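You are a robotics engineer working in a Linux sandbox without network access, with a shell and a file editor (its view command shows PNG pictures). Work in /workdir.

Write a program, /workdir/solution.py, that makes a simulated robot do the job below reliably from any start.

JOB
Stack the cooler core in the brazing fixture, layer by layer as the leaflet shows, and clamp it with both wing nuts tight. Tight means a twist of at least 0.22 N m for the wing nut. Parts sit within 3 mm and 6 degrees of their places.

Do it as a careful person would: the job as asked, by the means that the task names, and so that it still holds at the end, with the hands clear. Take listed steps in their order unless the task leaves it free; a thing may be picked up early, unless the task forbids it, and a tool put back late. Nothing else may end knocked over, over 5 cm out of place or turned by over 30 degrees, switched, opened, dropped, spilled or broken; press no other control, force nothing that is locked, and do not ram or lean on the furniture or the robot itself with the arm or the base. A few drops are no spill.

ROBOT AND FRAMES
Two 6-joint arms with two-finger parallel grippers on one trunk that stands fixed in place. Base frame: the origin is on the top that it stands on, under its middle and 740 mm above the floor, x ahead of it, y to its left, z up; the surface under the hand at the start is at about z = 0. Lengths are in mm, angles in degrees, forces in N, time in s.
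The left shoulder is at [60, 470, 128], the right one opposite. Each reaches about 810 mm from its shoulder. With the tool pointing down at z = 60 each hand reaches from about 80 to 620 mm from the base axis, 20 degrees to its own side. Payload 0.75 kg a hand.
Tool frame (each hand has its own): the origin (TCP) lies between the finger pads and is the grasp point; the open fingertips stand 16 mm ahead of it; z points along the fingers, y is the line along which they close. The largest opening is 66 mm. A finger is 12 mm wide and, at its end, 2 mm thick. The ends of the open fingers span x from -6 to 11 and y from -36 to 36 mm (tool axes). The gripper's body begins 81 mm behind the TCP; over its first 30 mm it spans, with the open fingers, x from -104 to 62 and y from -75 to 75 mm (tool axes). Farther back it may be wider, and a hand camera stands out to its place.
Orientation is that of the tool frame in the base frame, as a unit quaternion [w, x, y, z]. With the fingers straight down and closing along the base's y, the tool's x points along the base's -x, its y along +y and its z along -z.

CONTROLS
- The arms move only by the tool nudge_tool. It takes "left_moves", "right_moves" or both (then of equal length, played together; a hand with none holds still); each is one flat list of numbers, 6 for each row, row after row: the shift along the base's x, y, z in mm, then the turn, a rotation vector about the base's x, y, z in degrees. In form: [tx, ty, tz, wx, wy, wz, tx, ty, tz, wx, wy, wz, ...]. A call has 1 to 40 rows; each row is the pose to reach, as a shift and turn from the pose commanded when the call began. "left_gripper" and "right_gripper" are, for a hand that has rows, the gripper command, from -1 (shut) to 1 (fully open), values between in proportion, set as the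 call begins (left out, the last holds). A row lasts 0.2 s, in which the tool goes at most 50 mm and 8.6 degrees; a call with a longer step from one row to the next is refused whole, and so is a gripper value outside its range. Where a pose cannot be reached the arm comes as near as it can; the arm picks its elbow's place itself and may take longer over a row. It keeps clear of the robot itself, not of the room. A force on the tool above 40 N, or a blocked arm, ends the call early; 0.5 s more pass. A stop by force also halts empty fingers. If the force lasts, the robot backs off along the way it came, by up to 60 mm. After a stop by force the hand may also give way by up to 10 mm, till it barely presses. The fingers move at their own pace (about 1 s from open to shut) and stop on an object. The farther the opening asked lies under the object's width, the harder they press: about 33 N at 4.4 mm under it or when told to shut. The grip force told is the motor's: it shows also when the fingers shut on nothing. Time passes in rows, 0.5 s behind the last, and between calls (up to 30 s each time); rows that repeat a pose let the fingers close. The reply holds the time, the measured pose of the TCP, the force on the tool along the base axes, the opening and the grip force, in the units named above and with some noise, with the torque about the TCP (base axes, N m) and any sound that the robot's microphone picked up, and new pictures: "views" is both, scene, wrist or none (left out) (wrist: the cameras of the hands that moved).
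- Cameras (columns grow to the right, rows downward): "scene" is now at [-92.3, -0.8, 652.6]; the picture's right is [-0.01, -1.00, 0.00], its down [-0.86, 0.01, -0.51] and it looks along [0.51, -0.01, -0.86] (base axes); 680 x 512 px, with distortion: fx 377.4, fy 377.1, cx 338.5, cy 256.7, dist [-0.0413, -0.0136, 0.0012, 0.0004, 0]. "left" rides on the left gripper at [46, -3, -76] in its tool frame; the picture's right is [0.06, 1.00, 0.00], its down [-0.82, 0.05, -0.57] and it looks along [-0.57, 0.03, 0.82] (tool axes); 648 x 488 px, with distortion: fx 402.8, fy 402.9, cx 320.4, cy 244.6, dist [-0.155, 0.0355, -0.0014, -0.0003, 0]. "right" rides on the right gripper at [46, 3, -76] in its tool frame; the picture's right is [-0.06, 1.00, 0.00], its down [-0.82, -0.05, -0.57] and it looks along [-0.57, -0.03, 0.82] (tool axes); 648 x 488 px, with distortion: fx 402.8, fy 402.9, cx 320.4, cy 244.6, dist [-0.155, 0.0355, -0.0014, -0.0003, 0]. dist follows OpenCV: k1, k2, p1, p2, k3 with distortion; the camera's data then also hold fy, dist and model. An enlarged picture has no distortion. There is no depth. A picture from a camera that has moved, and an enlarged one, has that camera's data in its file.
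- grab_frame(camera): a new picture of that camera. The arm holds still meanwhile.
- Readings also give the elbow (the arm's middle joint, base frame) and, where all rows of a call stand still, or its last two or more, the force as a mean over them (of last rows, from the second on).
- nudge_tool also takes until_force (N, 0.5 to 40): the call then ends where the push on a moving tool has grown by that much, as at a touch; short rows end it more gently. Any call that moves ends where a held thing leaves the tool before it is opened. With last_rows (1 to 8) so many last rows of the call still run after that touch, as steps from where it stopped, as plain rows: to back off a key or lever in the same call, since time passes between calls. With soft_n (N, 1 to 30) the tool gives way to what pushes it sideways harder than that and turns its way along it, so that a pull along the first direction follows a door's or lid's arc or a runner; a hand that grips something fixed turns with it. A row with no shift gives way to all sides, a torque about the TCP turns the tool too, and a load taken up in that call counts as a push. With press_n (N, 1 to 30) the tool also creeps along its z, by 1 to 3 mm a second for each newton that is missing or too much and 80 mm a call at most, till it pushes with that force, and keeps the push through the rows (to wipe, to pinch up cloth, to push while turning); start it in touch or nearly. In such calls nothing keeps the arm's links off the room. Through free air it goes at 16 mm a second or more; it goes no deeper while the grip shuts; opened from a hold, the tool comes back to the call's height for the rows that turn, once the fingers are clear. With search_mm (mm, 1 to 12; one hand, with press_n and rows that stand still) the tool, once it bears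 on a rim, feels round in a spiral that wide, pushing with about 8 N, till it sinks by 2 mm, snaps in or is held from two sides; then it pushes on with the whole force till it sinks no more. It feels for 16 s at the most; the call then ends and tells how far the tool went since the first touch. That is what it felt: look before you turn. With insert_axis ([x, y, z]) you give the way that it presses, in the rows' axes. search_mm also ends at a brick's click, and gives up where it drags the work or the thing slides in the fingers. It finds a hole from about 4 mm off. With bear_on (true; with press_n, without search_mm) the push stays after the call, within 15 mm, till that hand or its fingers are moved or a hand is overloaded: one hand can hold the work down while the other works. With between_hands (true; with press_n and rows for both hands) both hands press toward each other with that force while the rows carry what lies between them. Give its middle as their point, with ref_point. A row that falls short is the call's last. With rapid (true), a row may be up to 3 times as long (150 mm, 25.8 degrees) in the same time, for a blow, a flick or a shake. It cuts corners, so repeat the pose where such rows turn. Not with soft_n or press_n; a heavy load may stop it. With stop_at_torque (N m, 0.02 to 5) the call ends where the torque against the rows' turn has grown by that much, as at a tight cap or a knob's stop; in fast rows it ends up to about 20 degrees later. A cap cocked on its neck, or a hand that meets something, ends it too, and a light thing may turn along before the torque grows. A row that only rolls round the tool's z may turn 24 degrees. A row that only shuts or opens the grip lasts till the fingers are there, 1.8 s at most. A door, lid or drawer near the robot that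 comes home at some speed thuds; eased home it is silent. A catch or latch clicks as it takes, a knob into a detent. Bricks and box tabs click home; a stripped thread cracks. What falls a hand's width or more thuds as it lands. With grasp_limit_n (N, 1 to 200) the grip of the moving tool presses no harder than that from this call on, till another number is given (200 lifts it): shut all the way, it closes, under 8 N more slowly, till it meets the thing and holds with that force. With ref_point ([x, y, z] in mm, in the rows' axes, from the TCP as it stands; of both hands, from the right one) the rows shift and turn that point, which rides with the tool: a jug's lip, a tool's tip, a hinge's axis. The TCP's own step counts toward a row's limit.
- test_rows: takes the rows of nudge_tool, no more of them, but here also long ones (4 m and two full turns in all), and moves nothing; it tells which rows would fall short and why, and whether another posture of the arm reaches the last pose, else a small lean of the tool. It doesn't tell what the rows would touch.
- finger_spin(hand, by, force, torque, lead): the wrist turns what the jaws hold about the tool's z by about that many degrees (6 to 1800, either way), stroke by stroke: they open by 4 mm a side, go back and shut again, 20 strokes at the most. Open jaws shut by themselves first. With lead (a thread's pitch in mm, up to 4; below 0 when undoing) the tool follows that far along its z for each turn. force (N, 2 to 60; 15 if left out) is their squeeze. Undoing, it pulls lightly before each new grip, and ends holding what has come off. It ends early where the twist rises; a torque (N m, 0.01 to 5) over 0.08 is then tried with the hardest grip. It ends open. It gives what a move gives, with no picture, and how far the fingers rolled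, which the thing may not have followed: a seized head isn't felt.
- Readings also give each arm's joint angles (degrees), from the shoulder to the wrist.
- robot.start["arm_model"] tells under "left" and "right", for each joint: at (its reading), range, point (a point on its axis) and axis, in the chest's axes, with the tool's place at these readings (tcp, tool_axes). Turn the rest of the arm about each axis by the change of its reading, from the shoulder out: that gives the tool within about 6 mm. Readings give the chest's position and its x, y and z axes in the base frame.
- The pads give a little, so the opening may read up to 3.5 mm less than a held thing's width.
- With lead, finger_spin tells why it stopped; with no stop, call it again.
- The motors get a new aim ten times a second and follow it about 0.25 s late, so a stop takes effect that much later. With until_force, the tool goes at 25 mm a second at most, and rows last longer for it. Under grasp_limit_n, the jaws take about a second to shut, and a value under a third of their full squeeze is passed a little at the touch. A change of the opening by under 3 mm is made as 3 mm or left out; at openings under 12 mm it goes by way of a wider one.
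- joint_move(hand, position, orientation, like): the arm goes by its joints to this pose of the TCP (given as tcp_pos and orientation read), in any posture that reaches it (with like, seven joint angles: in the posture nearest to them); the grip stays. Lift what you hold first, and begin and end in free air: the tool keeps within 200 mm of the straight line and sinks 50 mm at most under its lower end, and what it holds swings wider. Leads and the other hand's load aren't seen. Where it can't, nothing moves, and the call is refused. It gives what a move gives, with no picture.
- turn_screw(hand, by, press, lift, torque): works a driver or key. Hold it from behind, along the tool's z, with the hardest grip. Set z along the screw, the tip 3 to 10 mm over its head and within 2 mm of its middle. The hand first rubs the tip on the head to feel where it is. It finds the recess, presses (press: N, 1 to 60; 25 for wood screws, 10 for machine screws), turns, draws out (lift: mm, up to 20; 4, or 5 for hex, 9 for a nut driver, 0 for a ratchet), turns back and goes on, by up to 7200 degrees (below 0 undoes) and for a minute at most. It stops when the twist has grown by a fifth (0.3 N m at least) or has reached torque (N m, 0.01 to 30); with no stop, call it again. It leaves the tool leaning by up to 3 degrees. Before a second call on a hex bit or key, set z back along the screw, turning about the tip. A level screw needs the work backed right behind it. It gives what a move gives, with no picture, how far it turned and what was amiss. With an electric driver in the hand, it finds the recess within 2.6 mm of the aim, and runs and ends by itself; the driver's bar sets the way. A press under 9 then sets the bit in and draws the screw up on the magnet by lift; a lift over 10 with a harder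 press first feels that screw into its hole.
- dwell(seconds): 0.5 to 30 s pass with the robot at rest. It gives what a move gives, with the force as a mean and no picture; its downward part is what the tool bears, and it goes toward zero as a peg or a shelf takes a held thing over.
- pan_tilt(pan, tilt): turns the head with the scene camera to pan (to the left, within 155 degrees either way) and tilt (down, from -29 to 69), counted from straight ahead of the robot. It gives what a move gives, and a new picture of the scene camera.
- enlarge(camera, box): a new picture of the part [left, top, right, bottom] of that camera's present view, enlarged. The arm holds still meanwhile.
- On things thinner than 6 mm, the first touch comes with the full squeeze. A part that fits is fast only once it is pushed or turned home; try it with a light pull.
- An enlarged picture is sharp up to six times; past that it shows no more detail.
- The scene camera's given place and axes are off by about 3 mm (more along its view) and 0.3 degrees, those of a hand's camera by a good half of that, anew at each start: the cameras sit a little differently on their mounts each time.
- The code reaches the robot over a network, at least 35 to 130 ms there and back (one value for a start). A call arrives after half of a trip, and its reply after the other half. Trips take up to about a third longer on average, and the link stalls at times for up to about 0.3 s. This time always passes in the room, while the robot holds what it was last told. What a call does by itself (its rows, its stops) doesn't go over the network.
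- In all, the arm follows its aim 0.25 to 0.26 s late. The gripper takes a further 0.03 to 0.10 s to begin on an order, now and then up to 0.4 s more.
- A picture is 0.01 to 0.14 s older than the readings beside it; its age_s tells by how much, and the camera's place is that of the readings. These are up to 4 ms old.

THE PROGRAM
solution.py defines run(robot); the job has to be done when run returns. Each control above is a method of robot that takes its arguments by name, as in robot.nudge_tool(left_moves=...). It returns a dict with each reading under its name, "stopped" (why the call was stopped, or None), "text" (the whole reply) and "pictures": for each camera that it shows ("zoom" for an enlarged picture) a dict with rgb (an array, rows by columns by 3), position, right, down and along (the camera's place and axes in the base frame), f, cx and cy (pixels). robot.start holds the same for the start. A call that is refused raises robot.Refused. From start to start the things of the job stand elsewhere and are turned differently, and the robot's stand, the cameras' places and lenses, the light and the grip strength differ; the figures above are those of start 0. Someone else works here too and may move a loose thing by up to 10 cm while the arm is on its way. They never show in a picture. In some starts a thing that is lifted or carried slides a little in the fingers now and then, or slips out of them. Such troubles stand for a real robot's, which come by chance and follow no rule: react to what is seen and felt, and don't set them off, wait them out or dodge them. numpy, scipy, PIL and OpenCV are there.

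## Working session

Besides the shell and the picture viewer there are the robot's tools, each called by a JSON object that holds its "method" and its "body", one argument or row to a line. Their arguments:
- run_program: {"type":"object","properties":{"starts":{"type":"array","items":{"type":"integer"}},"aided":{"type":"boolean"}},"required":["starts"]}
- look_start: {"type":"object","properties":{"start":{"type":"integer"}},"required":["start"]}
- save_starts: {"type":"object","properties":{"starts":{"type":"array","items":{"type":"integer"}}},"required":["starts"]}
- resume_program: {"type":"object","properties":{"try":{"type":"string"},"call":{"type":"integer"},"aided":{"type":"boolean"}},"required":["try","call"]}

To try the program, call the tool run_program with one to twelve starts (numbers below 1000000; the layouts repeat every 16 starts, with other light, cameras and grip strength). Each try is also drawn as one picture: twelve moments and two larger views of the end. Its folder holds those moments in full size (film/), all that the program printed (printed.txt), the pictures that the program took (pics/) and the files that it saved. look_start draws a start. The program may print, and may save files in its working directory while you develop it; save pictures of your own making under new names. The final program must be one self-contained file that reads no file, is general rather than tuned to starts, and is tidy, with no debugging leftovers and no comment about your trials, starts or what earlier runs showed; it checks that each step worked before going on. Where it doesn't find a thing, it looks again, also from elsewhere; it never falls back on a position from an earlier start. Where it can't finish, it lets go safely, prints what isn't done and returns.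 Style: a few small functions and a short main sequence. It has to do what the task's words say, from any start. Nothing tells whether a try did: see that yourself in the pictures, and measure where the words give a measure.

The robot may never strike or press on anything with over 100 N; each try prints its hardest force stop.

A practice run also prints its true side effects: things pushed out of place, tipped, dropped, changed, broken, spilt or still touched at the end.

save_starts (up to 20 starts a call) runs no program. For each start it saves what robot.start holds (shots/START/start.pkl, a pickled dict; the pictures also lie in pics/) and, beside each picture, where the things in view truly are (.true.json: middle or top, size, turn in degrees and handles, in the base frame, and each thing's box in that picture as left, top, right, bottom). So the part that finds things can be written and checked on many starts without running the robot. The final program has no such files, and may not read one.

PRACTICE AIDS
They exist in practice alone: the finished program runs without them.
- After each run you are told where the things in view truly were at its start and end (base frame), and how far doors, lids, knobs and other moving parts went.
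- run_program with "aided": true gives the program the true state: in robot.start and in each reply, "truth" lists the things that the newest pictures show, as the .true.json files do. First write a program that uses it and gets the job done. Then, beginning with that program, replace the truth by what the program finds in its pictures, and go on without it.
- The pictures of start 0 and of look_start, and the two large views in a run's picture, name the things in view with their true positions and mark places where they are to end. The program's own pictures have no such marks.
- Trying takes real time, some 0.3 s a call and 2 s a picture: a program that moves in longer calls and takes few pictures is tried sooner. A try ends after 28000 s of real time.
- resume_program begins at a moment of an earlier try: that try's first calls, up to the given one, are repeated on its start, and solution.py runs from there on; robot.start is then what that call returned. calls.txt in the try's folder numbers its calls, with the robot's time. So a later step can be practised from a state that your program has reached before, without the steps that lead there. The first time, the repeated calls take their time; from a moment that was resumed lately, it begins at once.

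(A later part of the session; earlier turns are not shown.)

View /workdir/v.png

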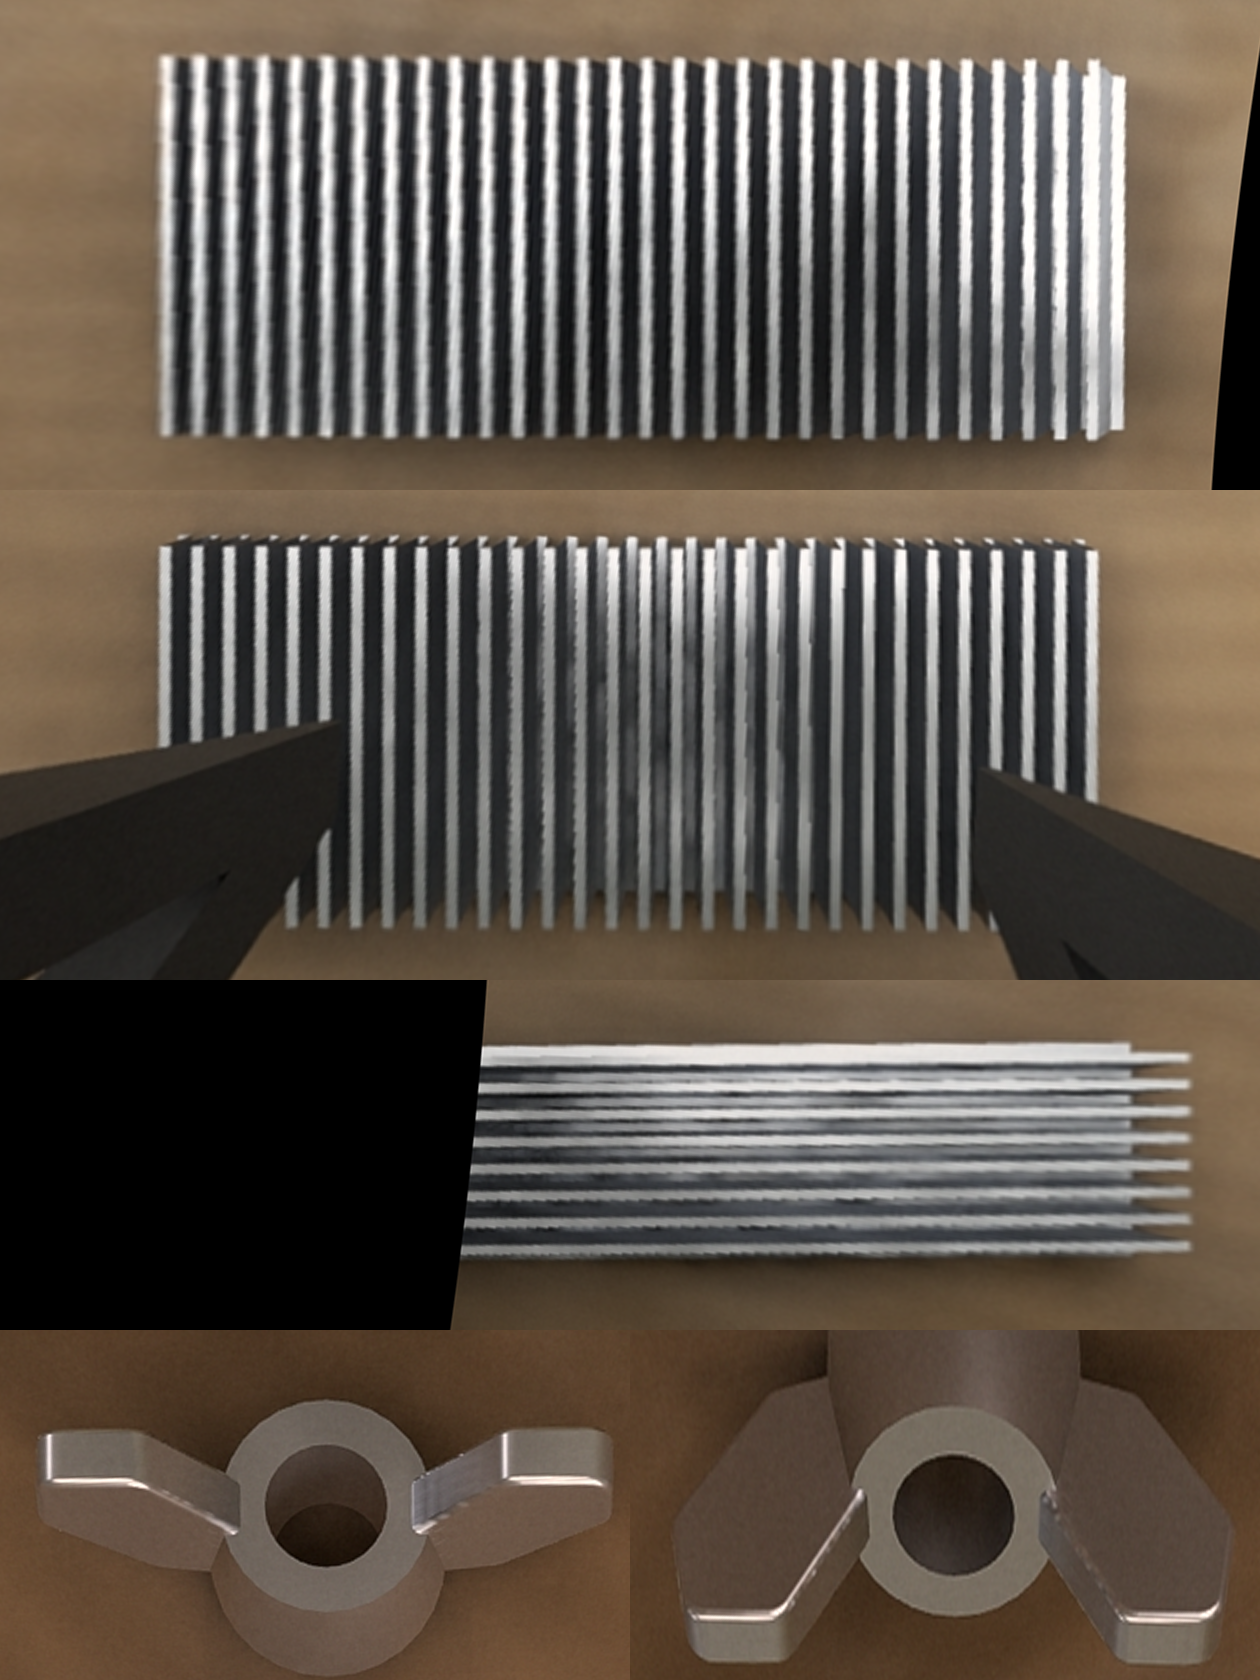

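```bash
cd /workdir && ls -la . dev runs && cat dev/vis0.py && cat dev/kin0.py && cat dev/exphead.py && cat dev/u.py
```

```text
.:
total 5536
drwxr-xr-x  7 agent agent    4096 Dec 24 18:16 .
drwxr-xr-x 22 root  root     4096 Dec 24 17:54 ..
drwxr-xr-x  2 agent agent    4096 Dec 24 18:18 dev
drwxr-xr-x  2 agent agent    4096 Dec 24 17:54 pics
drwxr-xr-x 22 agent agent    4096 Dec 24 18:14 runs
drwxr-xr-x 18 agent agent    4096 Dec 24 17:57 shots
-rw-r--r--  1 agent agent    3113 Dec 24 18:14 solution.py
drwxr-xr-x  3 agent agent    4096 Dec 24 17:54 start0
-rw-r--r--  1 agent agent 2512685 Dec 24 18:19 v.png
-rw-r--r--  1 agent agent 2291665 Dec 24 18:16 v2.png
-rw-r--r--  1 agent agent  819819 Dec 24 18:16 v3.png

dev:
total 100
drwxr-xr-x 2 agent agent  4096 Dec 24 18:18 .
drwxr-xr-x 7 agent agent  4096 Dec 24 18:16 ..
-rw-r--r-- 1 agent agent   871 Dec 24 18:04 e1.py
-rw-r--r-- 1 agent agent 14497 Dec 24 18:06 e2.pkl
-rw-r--r-- 1 agent agent  1368 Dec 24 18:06 e2.py
-rw-r--r-- 1 agent agent 14044 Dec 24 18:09 e2b.pkl
-rw-r--r-- 1 agent agent  1213 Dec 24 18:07 e3.py
-rw-r--r-- 1 agent agent  1142 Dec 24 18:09 e3b.py
-rw-r--r-- 1 agent agent   371 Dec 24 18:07 e4.py
-rw-r--r-- 1 agent agent  3920 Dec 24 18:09 e5.py
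-rw-r--r-- 1 agent agent  1507 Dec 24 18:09 e6.py
-rw-r--r-- 1 agent agent   937 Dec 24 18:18 e7.py
-rw-r--r-- 1 agent agent  2770 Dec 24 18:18 e8.py
-rw-r--r-- 1 agent agent  1586 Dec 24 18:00 exphead.py
-rw-r--r-- 1 agent agent  1221 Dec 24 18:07 kin0.py
-rw-r--r-- 1 agent agent  1576 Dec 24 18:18 u.py
-rw-r--r-- 1 agent agent  8715 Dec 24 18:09 vis0.py

runs:
total 88
drwxr-xr-x 22 agent agent 4096 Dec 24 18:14 .
drwxr-xr-x  7 agent agent 4096 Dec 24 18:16 ..
drwxr-xr-x  4 agent agent 4096 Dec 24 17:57 002_start0
drwxr-xr-x  4 agent agent 4096 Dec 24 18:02 003_start0
drwxr-xr-x  4 agent agent 4096 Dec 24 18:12 004_start0
drwxr-xr-x  4 agent agent 4096 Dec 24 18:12 004_start1
drwxr-xr-x  4 agent agent 4096 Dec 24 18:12 004_start2
drwxr-xr-x  4 agent agent 4096 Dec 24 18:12 004_start3
drwxr-xr-x  4 agent agent 4096 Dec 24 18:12 004_start4
drwxr-xr-x  4 agent agent 4096 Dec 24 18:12 004_start5
drwxr-xr-x  4 agent agent 4096 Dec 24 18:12 004_start6
drwxr-xr-x  4 agent agent 4096 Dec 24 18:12 004_start7
drwxr-xr-x  4 agent agent 4096 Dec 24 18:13 005_start10
drwxr-xr-x  4 agent agent 4096 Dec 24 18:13 005_start11
drwxr-xr-x  4 agent agent 4096 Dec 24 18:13 005_start12
drwxr-xr-x  4 agent agent 4096 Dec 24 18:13 005_start13
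drwxr-xr-x  4 agent agent 4096 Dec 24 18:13 005_start14
drwxr-xr-x  4 agent agent 4096 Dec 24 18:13 005_start15
drwxr-xr-x  4 agent agent 4096 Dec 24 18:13 005_start8
drwxr-xr-x  4 agent agent 4096 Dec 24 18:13 005_start9
drwxr-xr-x  4 agent agent 4096 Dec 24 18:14 006_start0
drwxr-xr-x  4 agent agent 4096 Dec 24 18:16 007_start0
import numpy as np, cv2
from scipy.spatial.transform import Rotation as Rot

def frame(p=(0,0,0),w=(0,0,0)):
    T=np.eye(4); T[:3,:3]=cv2.Rodrigues(np.radians(np.asarray(w,float)))[0]; T[:3,3]=p; return T
def inv(T):
    I=np.eye(4); I[:3,:3]=T[:3,:3].T; I[:3,3]=-T[:3,:3].T@T[:3,3]; return I
def apply(T,P): return P@T[:3,:3].T+T[:3,3]
def twist(T): return np.r_[T[:3,3],np.degrees(cv2.Rodrigues(np.ascontiguousarray(T[:3,:3]))[0].ravel())]
def ortho(R):
    u,_,v=np.linalg.svd(R); return u@v
class View:
    def __init__(s,p):
        s.rgb=p['rgb']; s.h,s.w=s.rgb.shape[:2]
        s.f=np.array([p['f'],p.get('fy',p['f'])]); s.c=np.array([p['cx'],p['cy']]); s.dist=np.array(p.get('dist',np.zeros(5)),float)
        s.T=np.eye(4); s.T[:3,:3]=ortho(np.array([p['right'],p['down'],p['along']]).T); s.T[:3,3]=p['position']
        s.soft=cv2.GaussianBlur(s.rgb.astype(np.float32),(0,0),0.6); s.tone=np.log(s.soft+25)
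        s.mask=np.ones((s.h,s.w),np.uint8); s._maps=None
    def pix(s,P):
        z=np.maximum(P[...,2],1); x=np.clip(P[...,0]/z,-1.4,1.4); y=np.clip(P[...,1]/z,-1.4,1.4); k1,k2,p1,p2,_=s.dist
        r=x*x+y*y; g=1+k1*r+k2*r*r
        return np.stack([x*g+2*p1*x*y+p2*(r+2*x*x),y*g+p1*(r+2*y*y)+2*p2*x*y],-1)*s.f+s.c
    def rays(s,uv):
        K=np.array([[s.f[0],0,s.c[0]],[0,s.f[1],s.c[1]],[0,0,1]])
        n=cv2.undistortPointsIter(np.asarray(uv,float).reshape(-1,1,2),K,s.dist,None,None,(3,30,1e-6)).reshape(-1,2)
        return np.c_[n,np.ones(len(n))]
    def sees(s,uv,m=3):
        ok=(uv[:,0]>m)&(uv[:,0]<s.w-1-m)&(uv[:,1]>m)&(uv[:,1]<s.h-1-m)
        ok[ok]=s.mask[uv[ok,1].round().astype(int),uv[ok,0].round().astype(int)]>0
        return ok
    def maps(s):
        if s._maps is None:
            gx=cv2.Sobel(s.tone,-1,1,0,scale=1/8); gy=cv2.Sobel(s.tone,-1,0,1,scale=1/8)
            xx,xy,yy=[cv2.GaussianBlur((a*b).sum(2),(0,0),0.8) for a,b in ((gx,gx),(gx,gy),(gy,gy))]
            M=[]
            for k in range(8):
                c,n=np.cos(k*np.pi/8),np.sin(k*np.pi/8)
                a=c*c*xx+2*c*n*xy+n*n*yy; g=np.sqrt(np.maximum(a-3*(xx+yy-a),0))
                M.append(np.clip((g-0.012)/0.05,0,1).astype(np.float32)*s.mask)
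            s._maps=M
        return s._maps
class Shape:
    def __init__(s,boxes=(),posts=(),rings=()): s.boxes=[np.array(b,float) for b in boxes]; s.posts=posts; s.rings=rings
    def outline(s,eye,step):
        P,D,I=[],[],[]
        def line(a,b,i):
            L=np.linalg.norm(b-a); n=max(1,int(round(L/step))); t=(np.arange(n)+.5)/n
            P.append(a+t[:,None]*(b-a)); D.append(np.tile((b-a)/L,(n,1))); I.append(np.full(n,i))
        for bi,b in enumerate(s.boxes):
            for k in range(3):
                i,j=(k+1)%3,(k+2)%3
                for u in (0,1):
                    for v in (0,1):
                        if (eye[i]-b[u,i])*(2*u-1)>0 or (eye[j]-b[v,j])*(2*v-1)>0:
                            a=np.zeros(3); a[i]=b[u,i]; a[j]=b[v,j]; e=a.copy(); a[k]=b[0,k]; e[k]=b[1,k]; line(a,e,k*4+u*2+v)
        for x,y,z0,z1,r in s.posts:
            d=eye[:2]-(x,y); L=np.linalg.norm(d)
            if L>1.5*r:
                for sg in (1,-1):
                    a=np.arctan2(d[1],d[0])+sg*np.arccos(r/L); q=np.array([x+r*np.cos(a),y+r*np.sin(a)])
                    line(np.r_[q,z0],np.r_[q,z1],20)
        for x,y,z,r in s.rings:
            n=max(8,int(2*np.pi*r/step)); a=np.arange(n)*2*np.pi/n
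            P.append(np.c_[x+r*np.cos(a),y+r*np.sin(a),np.full(n,z)]); D.append(np.c_[-np.sin(a),np.cos(a),0*a]); I.append(np.full(n,30))
        return np.vstack(P),np.vstack(D),np.concatenate(I)
    def hides(s,eye,P):
        d=P-eye; d=np.where(np.abs(d)<1e-9,1e-9,d); L=np.linalg.norm(d,axis=1); h=np.zeros(len(P),bool)
        for b in s.boxes:
            t0=(b[0]+.2-eye)/d; t1=(b[1]-.2-eye)/d; a=np.minimum(t0,t1).max(1); e=np.maximum(t0,t1).min(1)
            h|=(a<e)&(e>0)&(a<1-0.5/L)
        for x,y,z0,z1,r in s.posts:
            o=eye[:2]-(x,y); A=(d[:,:2]**2).sum(1); B=d[:,:2]@o; C=o@o-(r-.15)**2; q=B*B-A*C; w=np.sqrt(np.maximum(q,0))
            u,v=(z0-eye[2])/d[:,2],(z1-eye[2])/d[:,2]
            a=np.maximum((-B-w)/A,np.minimum(u,v)); e=np.minimum((-B+w)/A,np.maximum(u,v))
            h|=(q>0)&(a<e)&(e>0)&(a<1-0.5/L)
        return h
def slab(l,w,h,**k): return Shape([[(-l/2,-w/2,0),(l/2,w/2,h)]],**k)
def samples(view,things,px=7):
    """things: list of (shape, pose in camera frame, use)."""
    out=[]
    for k,(sh,T,use) in enumerate(things):
        if not use or T[2,3]<-100: continue
        eye=inv(T)[:3,3]; P,D,I=sh.outline(eye,px*max(np.linalg.norm(eye),90)/view.f[0])
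        C=apply(T,P); uv=view.pix(C); ok=view.sees(uv)&(C[:,2]>20)
        for s2,T2,_ in things:
            if ok.any(): Ti=inv(T2); ok[ok]=~s2.hides(Ti[:3,3],apply(Ti,C[ok]))
        t=view.pix(apply(T,P+.1*D))-uv; t/=np.linalg.norm(t,axis=1)[:,None]+1e-9
        if ok.any(): out.append((k,P[ok],np.c_[-t[ok,1],t[ok,0]],I[ok]))
    return out
def linear(view,scene,x,px):
    th=scene(x); S=samples(view,th,px)
    if not S: return None
    def pr(th): return np.vstack([view.pix(apply(th[k][1],P)) for k,P,_,_ in S])
    uv=pr(th); J=np.stack([(pr(scene(x+.01*e))-uv)/.01 for e in np.eye(len(x))],-1)
    return uv,np.vstack([s[2] for s in S]),J,np.concatenate([s[0]*100+s[3] for s in S])
def edges(view,uv,n,r):
    s=np.arange(-r-1,r+1.01,.5); t=np.c_[n[:,1],-n[:,0]]; prof=0
    for o in (-2,0,2):
        q=((uv+o*t)[:,None]+s[None,:,None]*n[:,None]).astype(np.float32)
        prof=prof+cv2.remap(view.soft,q[...,0],q[...,1],cv2.INTER_LINEAR,borderMode=cv2.BORDER_REPLICATE)/3
    g=np.linalg.norm(prof[:,2:]-prof[:,:-2],axis=2)/(prof.mean((1,2))[:,None]+25); s=s[1:-1]
    pk=(g[:,1:-1]>=g[:,:-2])&(g[:,1:-1]>g[:,2:])
    sc=pk*np.minimum(g[:,1:-1],.12)*np.exp(-.5*(s[1:-1]/(.6*r))**2); i=sc.argmax(1)+1; k=np.arange(len(i))
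    a,b,c=g[k,i-1],g[k,i],g[k,i+1]
    return s[i]+.25*np.clip((a-c)/np.minimum(a-2*b+c,-1e-6),-1,1), np.clip((b-.012)/.04,0,1)*(sc.max(1)>0)
def refine(pairs,x0,sig,radii=(6,4,3,2,2),x=None,px=7):
    x0=np.array(x0,float); x=x0.copy() if x is None else x.copy(); W=np.diag(1/np.array(sig,float)**2)
    for r in radii:
        A,b,w=[],[],[]
        for view,scene in pairs:
            l=linear(view,scene,x,px)
            if l is None: continue
            uv,n,J,_=l; e,c=edges(view,uv,n,r); A.append(np.einsum('ni,nij->nj',n,J)); b.append(e); w.append(c)
        if not A: return x,0,np.linalg.inv(W)
        A,b,w=np.vstack(A),np.concatenate(b),np.concatenate(w); dx=0*x
        for _ in range(6):
            u=w/(1+((b-A@dx)/(.3*r))**2)**2/4
            H=A.T@(A*u[:,None])+W; dx=np.linalg.solve(H,A.T@(u*b)+W@(x0-x))
        x=x+dx
    return x,np.mean(w*(np.abs(b-A@dx)<1.2)),np.linalg.inv(H)
def search(view,scene,x0,sig,tols=(12,8,5,3,2),n=2500,px=12):
    rng=np.random.default_rng(0); x=np.array(x0,float); sig=np.array(sig,float)
    l=linear(view,scene,x,px)
    if l is None: return x
    uv,nn,J,_=l; o=np.round(np.arctan2(nn[:,1],nn[:,0])/np.pi*8).astype(int)%8
    if len(uv)>300: k=rng.choice(len(uv),300,replace=False); uv,J,o=uv[k],J[k],o[k]
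    X=rng.normal(size=(n*2,len(x)))*sig; B=np.einsum('nij,nik->jk',J,J)/len(J)
    for tol in tols:
        K=cv2.getStructuringElement(cv2.MORPH_ELLIPSE,(2*(tol//2)+1,)*2)
        M=np.stack([cv2.GaussianBlur(cv2.dilate(m,K),(0,0),tol/2) for m in view.maps()])
        Lc=np.linalg.cholesky(np.linalg.inv(B*len(x)/tol**2+np.diag(4/sig**2)))
        for it in range(2):
            q=np.round(uv+np.einsum('nij,mj->mni',J,X)).astype(int)
            sc=M[o,q[...,1].clip(0,view.h-1),q[...,0].clip(0,view.w-1)].mean(1)-.004*((X/sig)**2).sum(1)
            best=X[np.argsort(-sc)[:n//25]]
            X=np.vstack([best,np.repeat(best,24,0)+rng.normal(size=(24*len(best),len(x)))@Lc.T])
    return x+best[0]
def draw(view,things,scale=1,col=(0,255,0),px=5):
    im=cv2.resize(view.rgb,None,fx=scale,fy=scale,interpolation=cv2.INTER_CUBIC)
    for k,P,n,_ in samples(view,things,px):
        for u in view.pix(apply(things[k][1],P)): cv2.circle(im,tuple(np.round(((u+.5)*scale-.5)*16).astype(int)),10,col,-1,cv2.LINE_AA,4)
    return im
def fixture(L=220,W=100,H=12,sx=84.8,px=52.3,py=31.6,ph=63,sh=93,pr=4,sr=4,prt=2.2,srt=2.8):
    pins=[(a*px,b*py) for a in (1,-1) for b in (1,-1)]; st=[(sx,0),(-sx,0)]
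    return slab(L,W,H,posts=[(x,y,H,ph-6,pr) for x,y in pins]+[(x,y,H,sh-2,sr) for x,y in st],rings=[(x,y,ph,prt) for x,y in pins]+[(x,y,sh,srt) for x,y in st])
def truth_things(tr):
    out=[]
    for t in tr:
        if 'nut' in t['name']: continue
        l,w,h=t['size']; out.append((slab(l,w,h),frame(t['centre'][:2]+[t['foot_top_z'][0]],(0,0,t['yaw'])),'fin' not in t['name']))
    return out
from vis0 import *
class Kin:
    def __init__(s,m,chest):
        k=[0,1,3,4,5,6]; s.at=np.array(m['at'])[k]; s.lim=np.array(m['range'])[k]; s.pt=np.array(m['point'])[k]+chest
        s.ax=np.array(m['axis'])[k]; s.ax/=np.linalg.norm(s.ax,axis=1)[:,None]
        s.M=np.eye(4); s.M[:3,:3]=ortho(np.array(m['tool_axes']).T); s.M[:3,3]=np.array(m['tcp'])+chest
    def fk(s,q,jac=False):
        T=np.eye(4); A=[];P=[]
        for a,p,d in zip(s.ax,s.pt,q-s.at):
            A.append(T[:3,:3]@a); P.append(apply(T,p)); G=frame(w=a*d); G[:3,3]=p-G[:3,:3]@p; T=T@G
        T=T@s.M
        if not jac: return T
        A,P=np.array(A),np.array(P)
        return T,np.c_[np.radians(np.cross(A,T[:3,3]-P)),A].T,P
    def ik(s,T,q):
        q=np.array(q,float)
        for _ in range(30):
            F,J,_=s.fk(q,True); e=np.r_[T[:3,3]-F[:3,3],twist(T@inv(F))[3:]]
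            d=np.linalg.solve(J.T@J+1e-4*np.eye(6),J.T@e); q+=d*min(1,20/np.abs(d).max())
            if np.abs(d).max()<1e-4: break
        return q
def rpose(rd,h):
    q=rd[h+'_orientation']; E=np.eye(4); E[:3,:3]=Rot.from_quat([*q[1:],q[0]]).as_matrix(); E[:3,3]=rd[h+'_tcp_pos']; return E
def rq(rd,h): return np.array(rd[h+'_joint angles'])[[0,1,3,4,5,6]]
import numpy as np, cv2, pickle, time
from scipy.spatial.transform import Rotation as Rot
LOG=[]
class Rec:
    def __init__(s,robot): s.r=robot; s.start=robot.start; s.Refused=robot.Refused; s.cmd={}; s.n=0; LOG.append(('start',{},strip(robot.start),{}))
    def __getattr__(s,n):
        def f(**k):
            r=getattr(s.r,n)(**k); LOG.append((n,k,strip(r),{h:(c[0].copy(),c[1].copy()) for h,c in s.cmd.items()})); s.last=r; return r
        return f
def strip(r):
    r=dict(r)
    if 'pictures' in r: r['pictures']={c:{k:(cv2.imencode('.png',v)[1] if k=='rgb' else v) for k,v in p.items()} for c,p in r['pictures'].items()}
    return r
def dump(): pickle.dump(LOG,open('log.pkl','wb'))
def pose(r,h):
    q=r[h+'_orientation']; return np.array(r[h+'_tcp_pos'],float), Rot.from_quat([q[1],q[2],q[3],q[0]]).as_matrix()
def down(yaw,lean=0): return Rot.from_euler('z',yaw,degrees=True).as_matrix()@np.diag([-1.,1,-1])@Rot.from_euler('y',lean,degrees=True).as_matrix()
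def go(rb,h,p,R,step=40,hold=0,**kw):
    p0,R0=rb.cmd[h]; p=np.array(p,float); w=Rot.from_matrix(R@R0.T).as_rotvec(degrees=True)
    n=int(max(1,np.ceil(np.linalg.norm(p-p0)/step),np.ceil(np.linalg.norm(w)/8)))
    rows=[list((p-p0)*i/n)+list(w*i/n) for i in range(1,n+1)]; rows+=[rows[-1]]*hold
    rb.cmd[h]=(p,R)
    return rb.nudge_tool(**{h+'_moves':[float(x) for r in rows for x in r]},**kw)
def jm(rb,h,p,R,**kw):
    q=Rot.from_matrix(R).as_quat(); rb.cmd[h]=(np.array(p,float),R)
    return rb.joint_move(hand=h,position=[float(x) for x in p],orientation=[float(x) for x in (q[3],q[0],q[1],q[2])],**kw)
import numpy as np, cv2, pickle, glob, sys
from scipy.spatial.transform import Rotation as Rot
np.set_printoptions(precision=2,suppress=True,linewidth=200)
def load(run):
    d=sorted(glob.glob(f'/workdir/runs/{run}*'))[0] if not run.startswith('/') else run
    L=pickle.load(open(d+'/log.pkl','rb'))
    return L
def pic(p):
    p=dict(p); p['rgb']=cv2.imdecode(p['rgb'],cv2.IMREAD_COLOR); return p
def mont(ims,cols,fn='/workdir/v.png',scale=1,rgb=True):
    h=max(i.shape[0] for i in ims); w=max(i.shape[1] for i in ims)
    rows=(len(ims)+cols-1)//cols; M=np.zeros((rows*h,cols*w,3),np.uint8)
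    for k,i in enumerate(ims):
        if i.ndim==2: i=np.dstack([i]*3)
        M[k//cols*h:k//cols*h+i.shape[0],k%cols*w:k%cols*w+i.shape[1]]=i
    if scale!=1: M=cv2.resize(M,None,fx=scale,fy=scale,interpolation=cv2.INTER_AREA)
    cv2.imwrite(fn,M[:,:,::-1] if rgb else M)
def plot(panels,fn='/workdir/v.png',W=1200,H=200):
    M=np.full((H*len(panels),W,3),255,np.uint8); cols=[(200,0,0),(0,120,255),(0,160,0),(160,0,160),(0,0,0)]
    for k,ys in enumerate(panels):
        lo=min(np.min(y) for y in ys); hi=max(np.max(y) for y in ys)+1e-9
        for y,c in zip(ys,cols):
            P=np.c_[60+np.arange(len(y))*(W-70)/max(1,len(y)-1),k*H+H-12-(np.array(y)-lo)/(hi-lo)*(H-24)].astype(np.int32)
            cv2.polylines(M,[P],False,c,1,cv2.LINE_AA)
            for p in P: cv2.circle(M,tuple(p),2,c,-1)
        cv2.putText(M,'%.2f'%hi,(0,k*H+16),0,.45,(0,0,0)); cv2.putText(M,'%.2f'%lo,(0,k*H+H-8),0,.45,(0,0,0)); cv2.line(M,(0,k*H),(W,k*H),(0,0,0))
    cv2.imwrite(fn,M)
```

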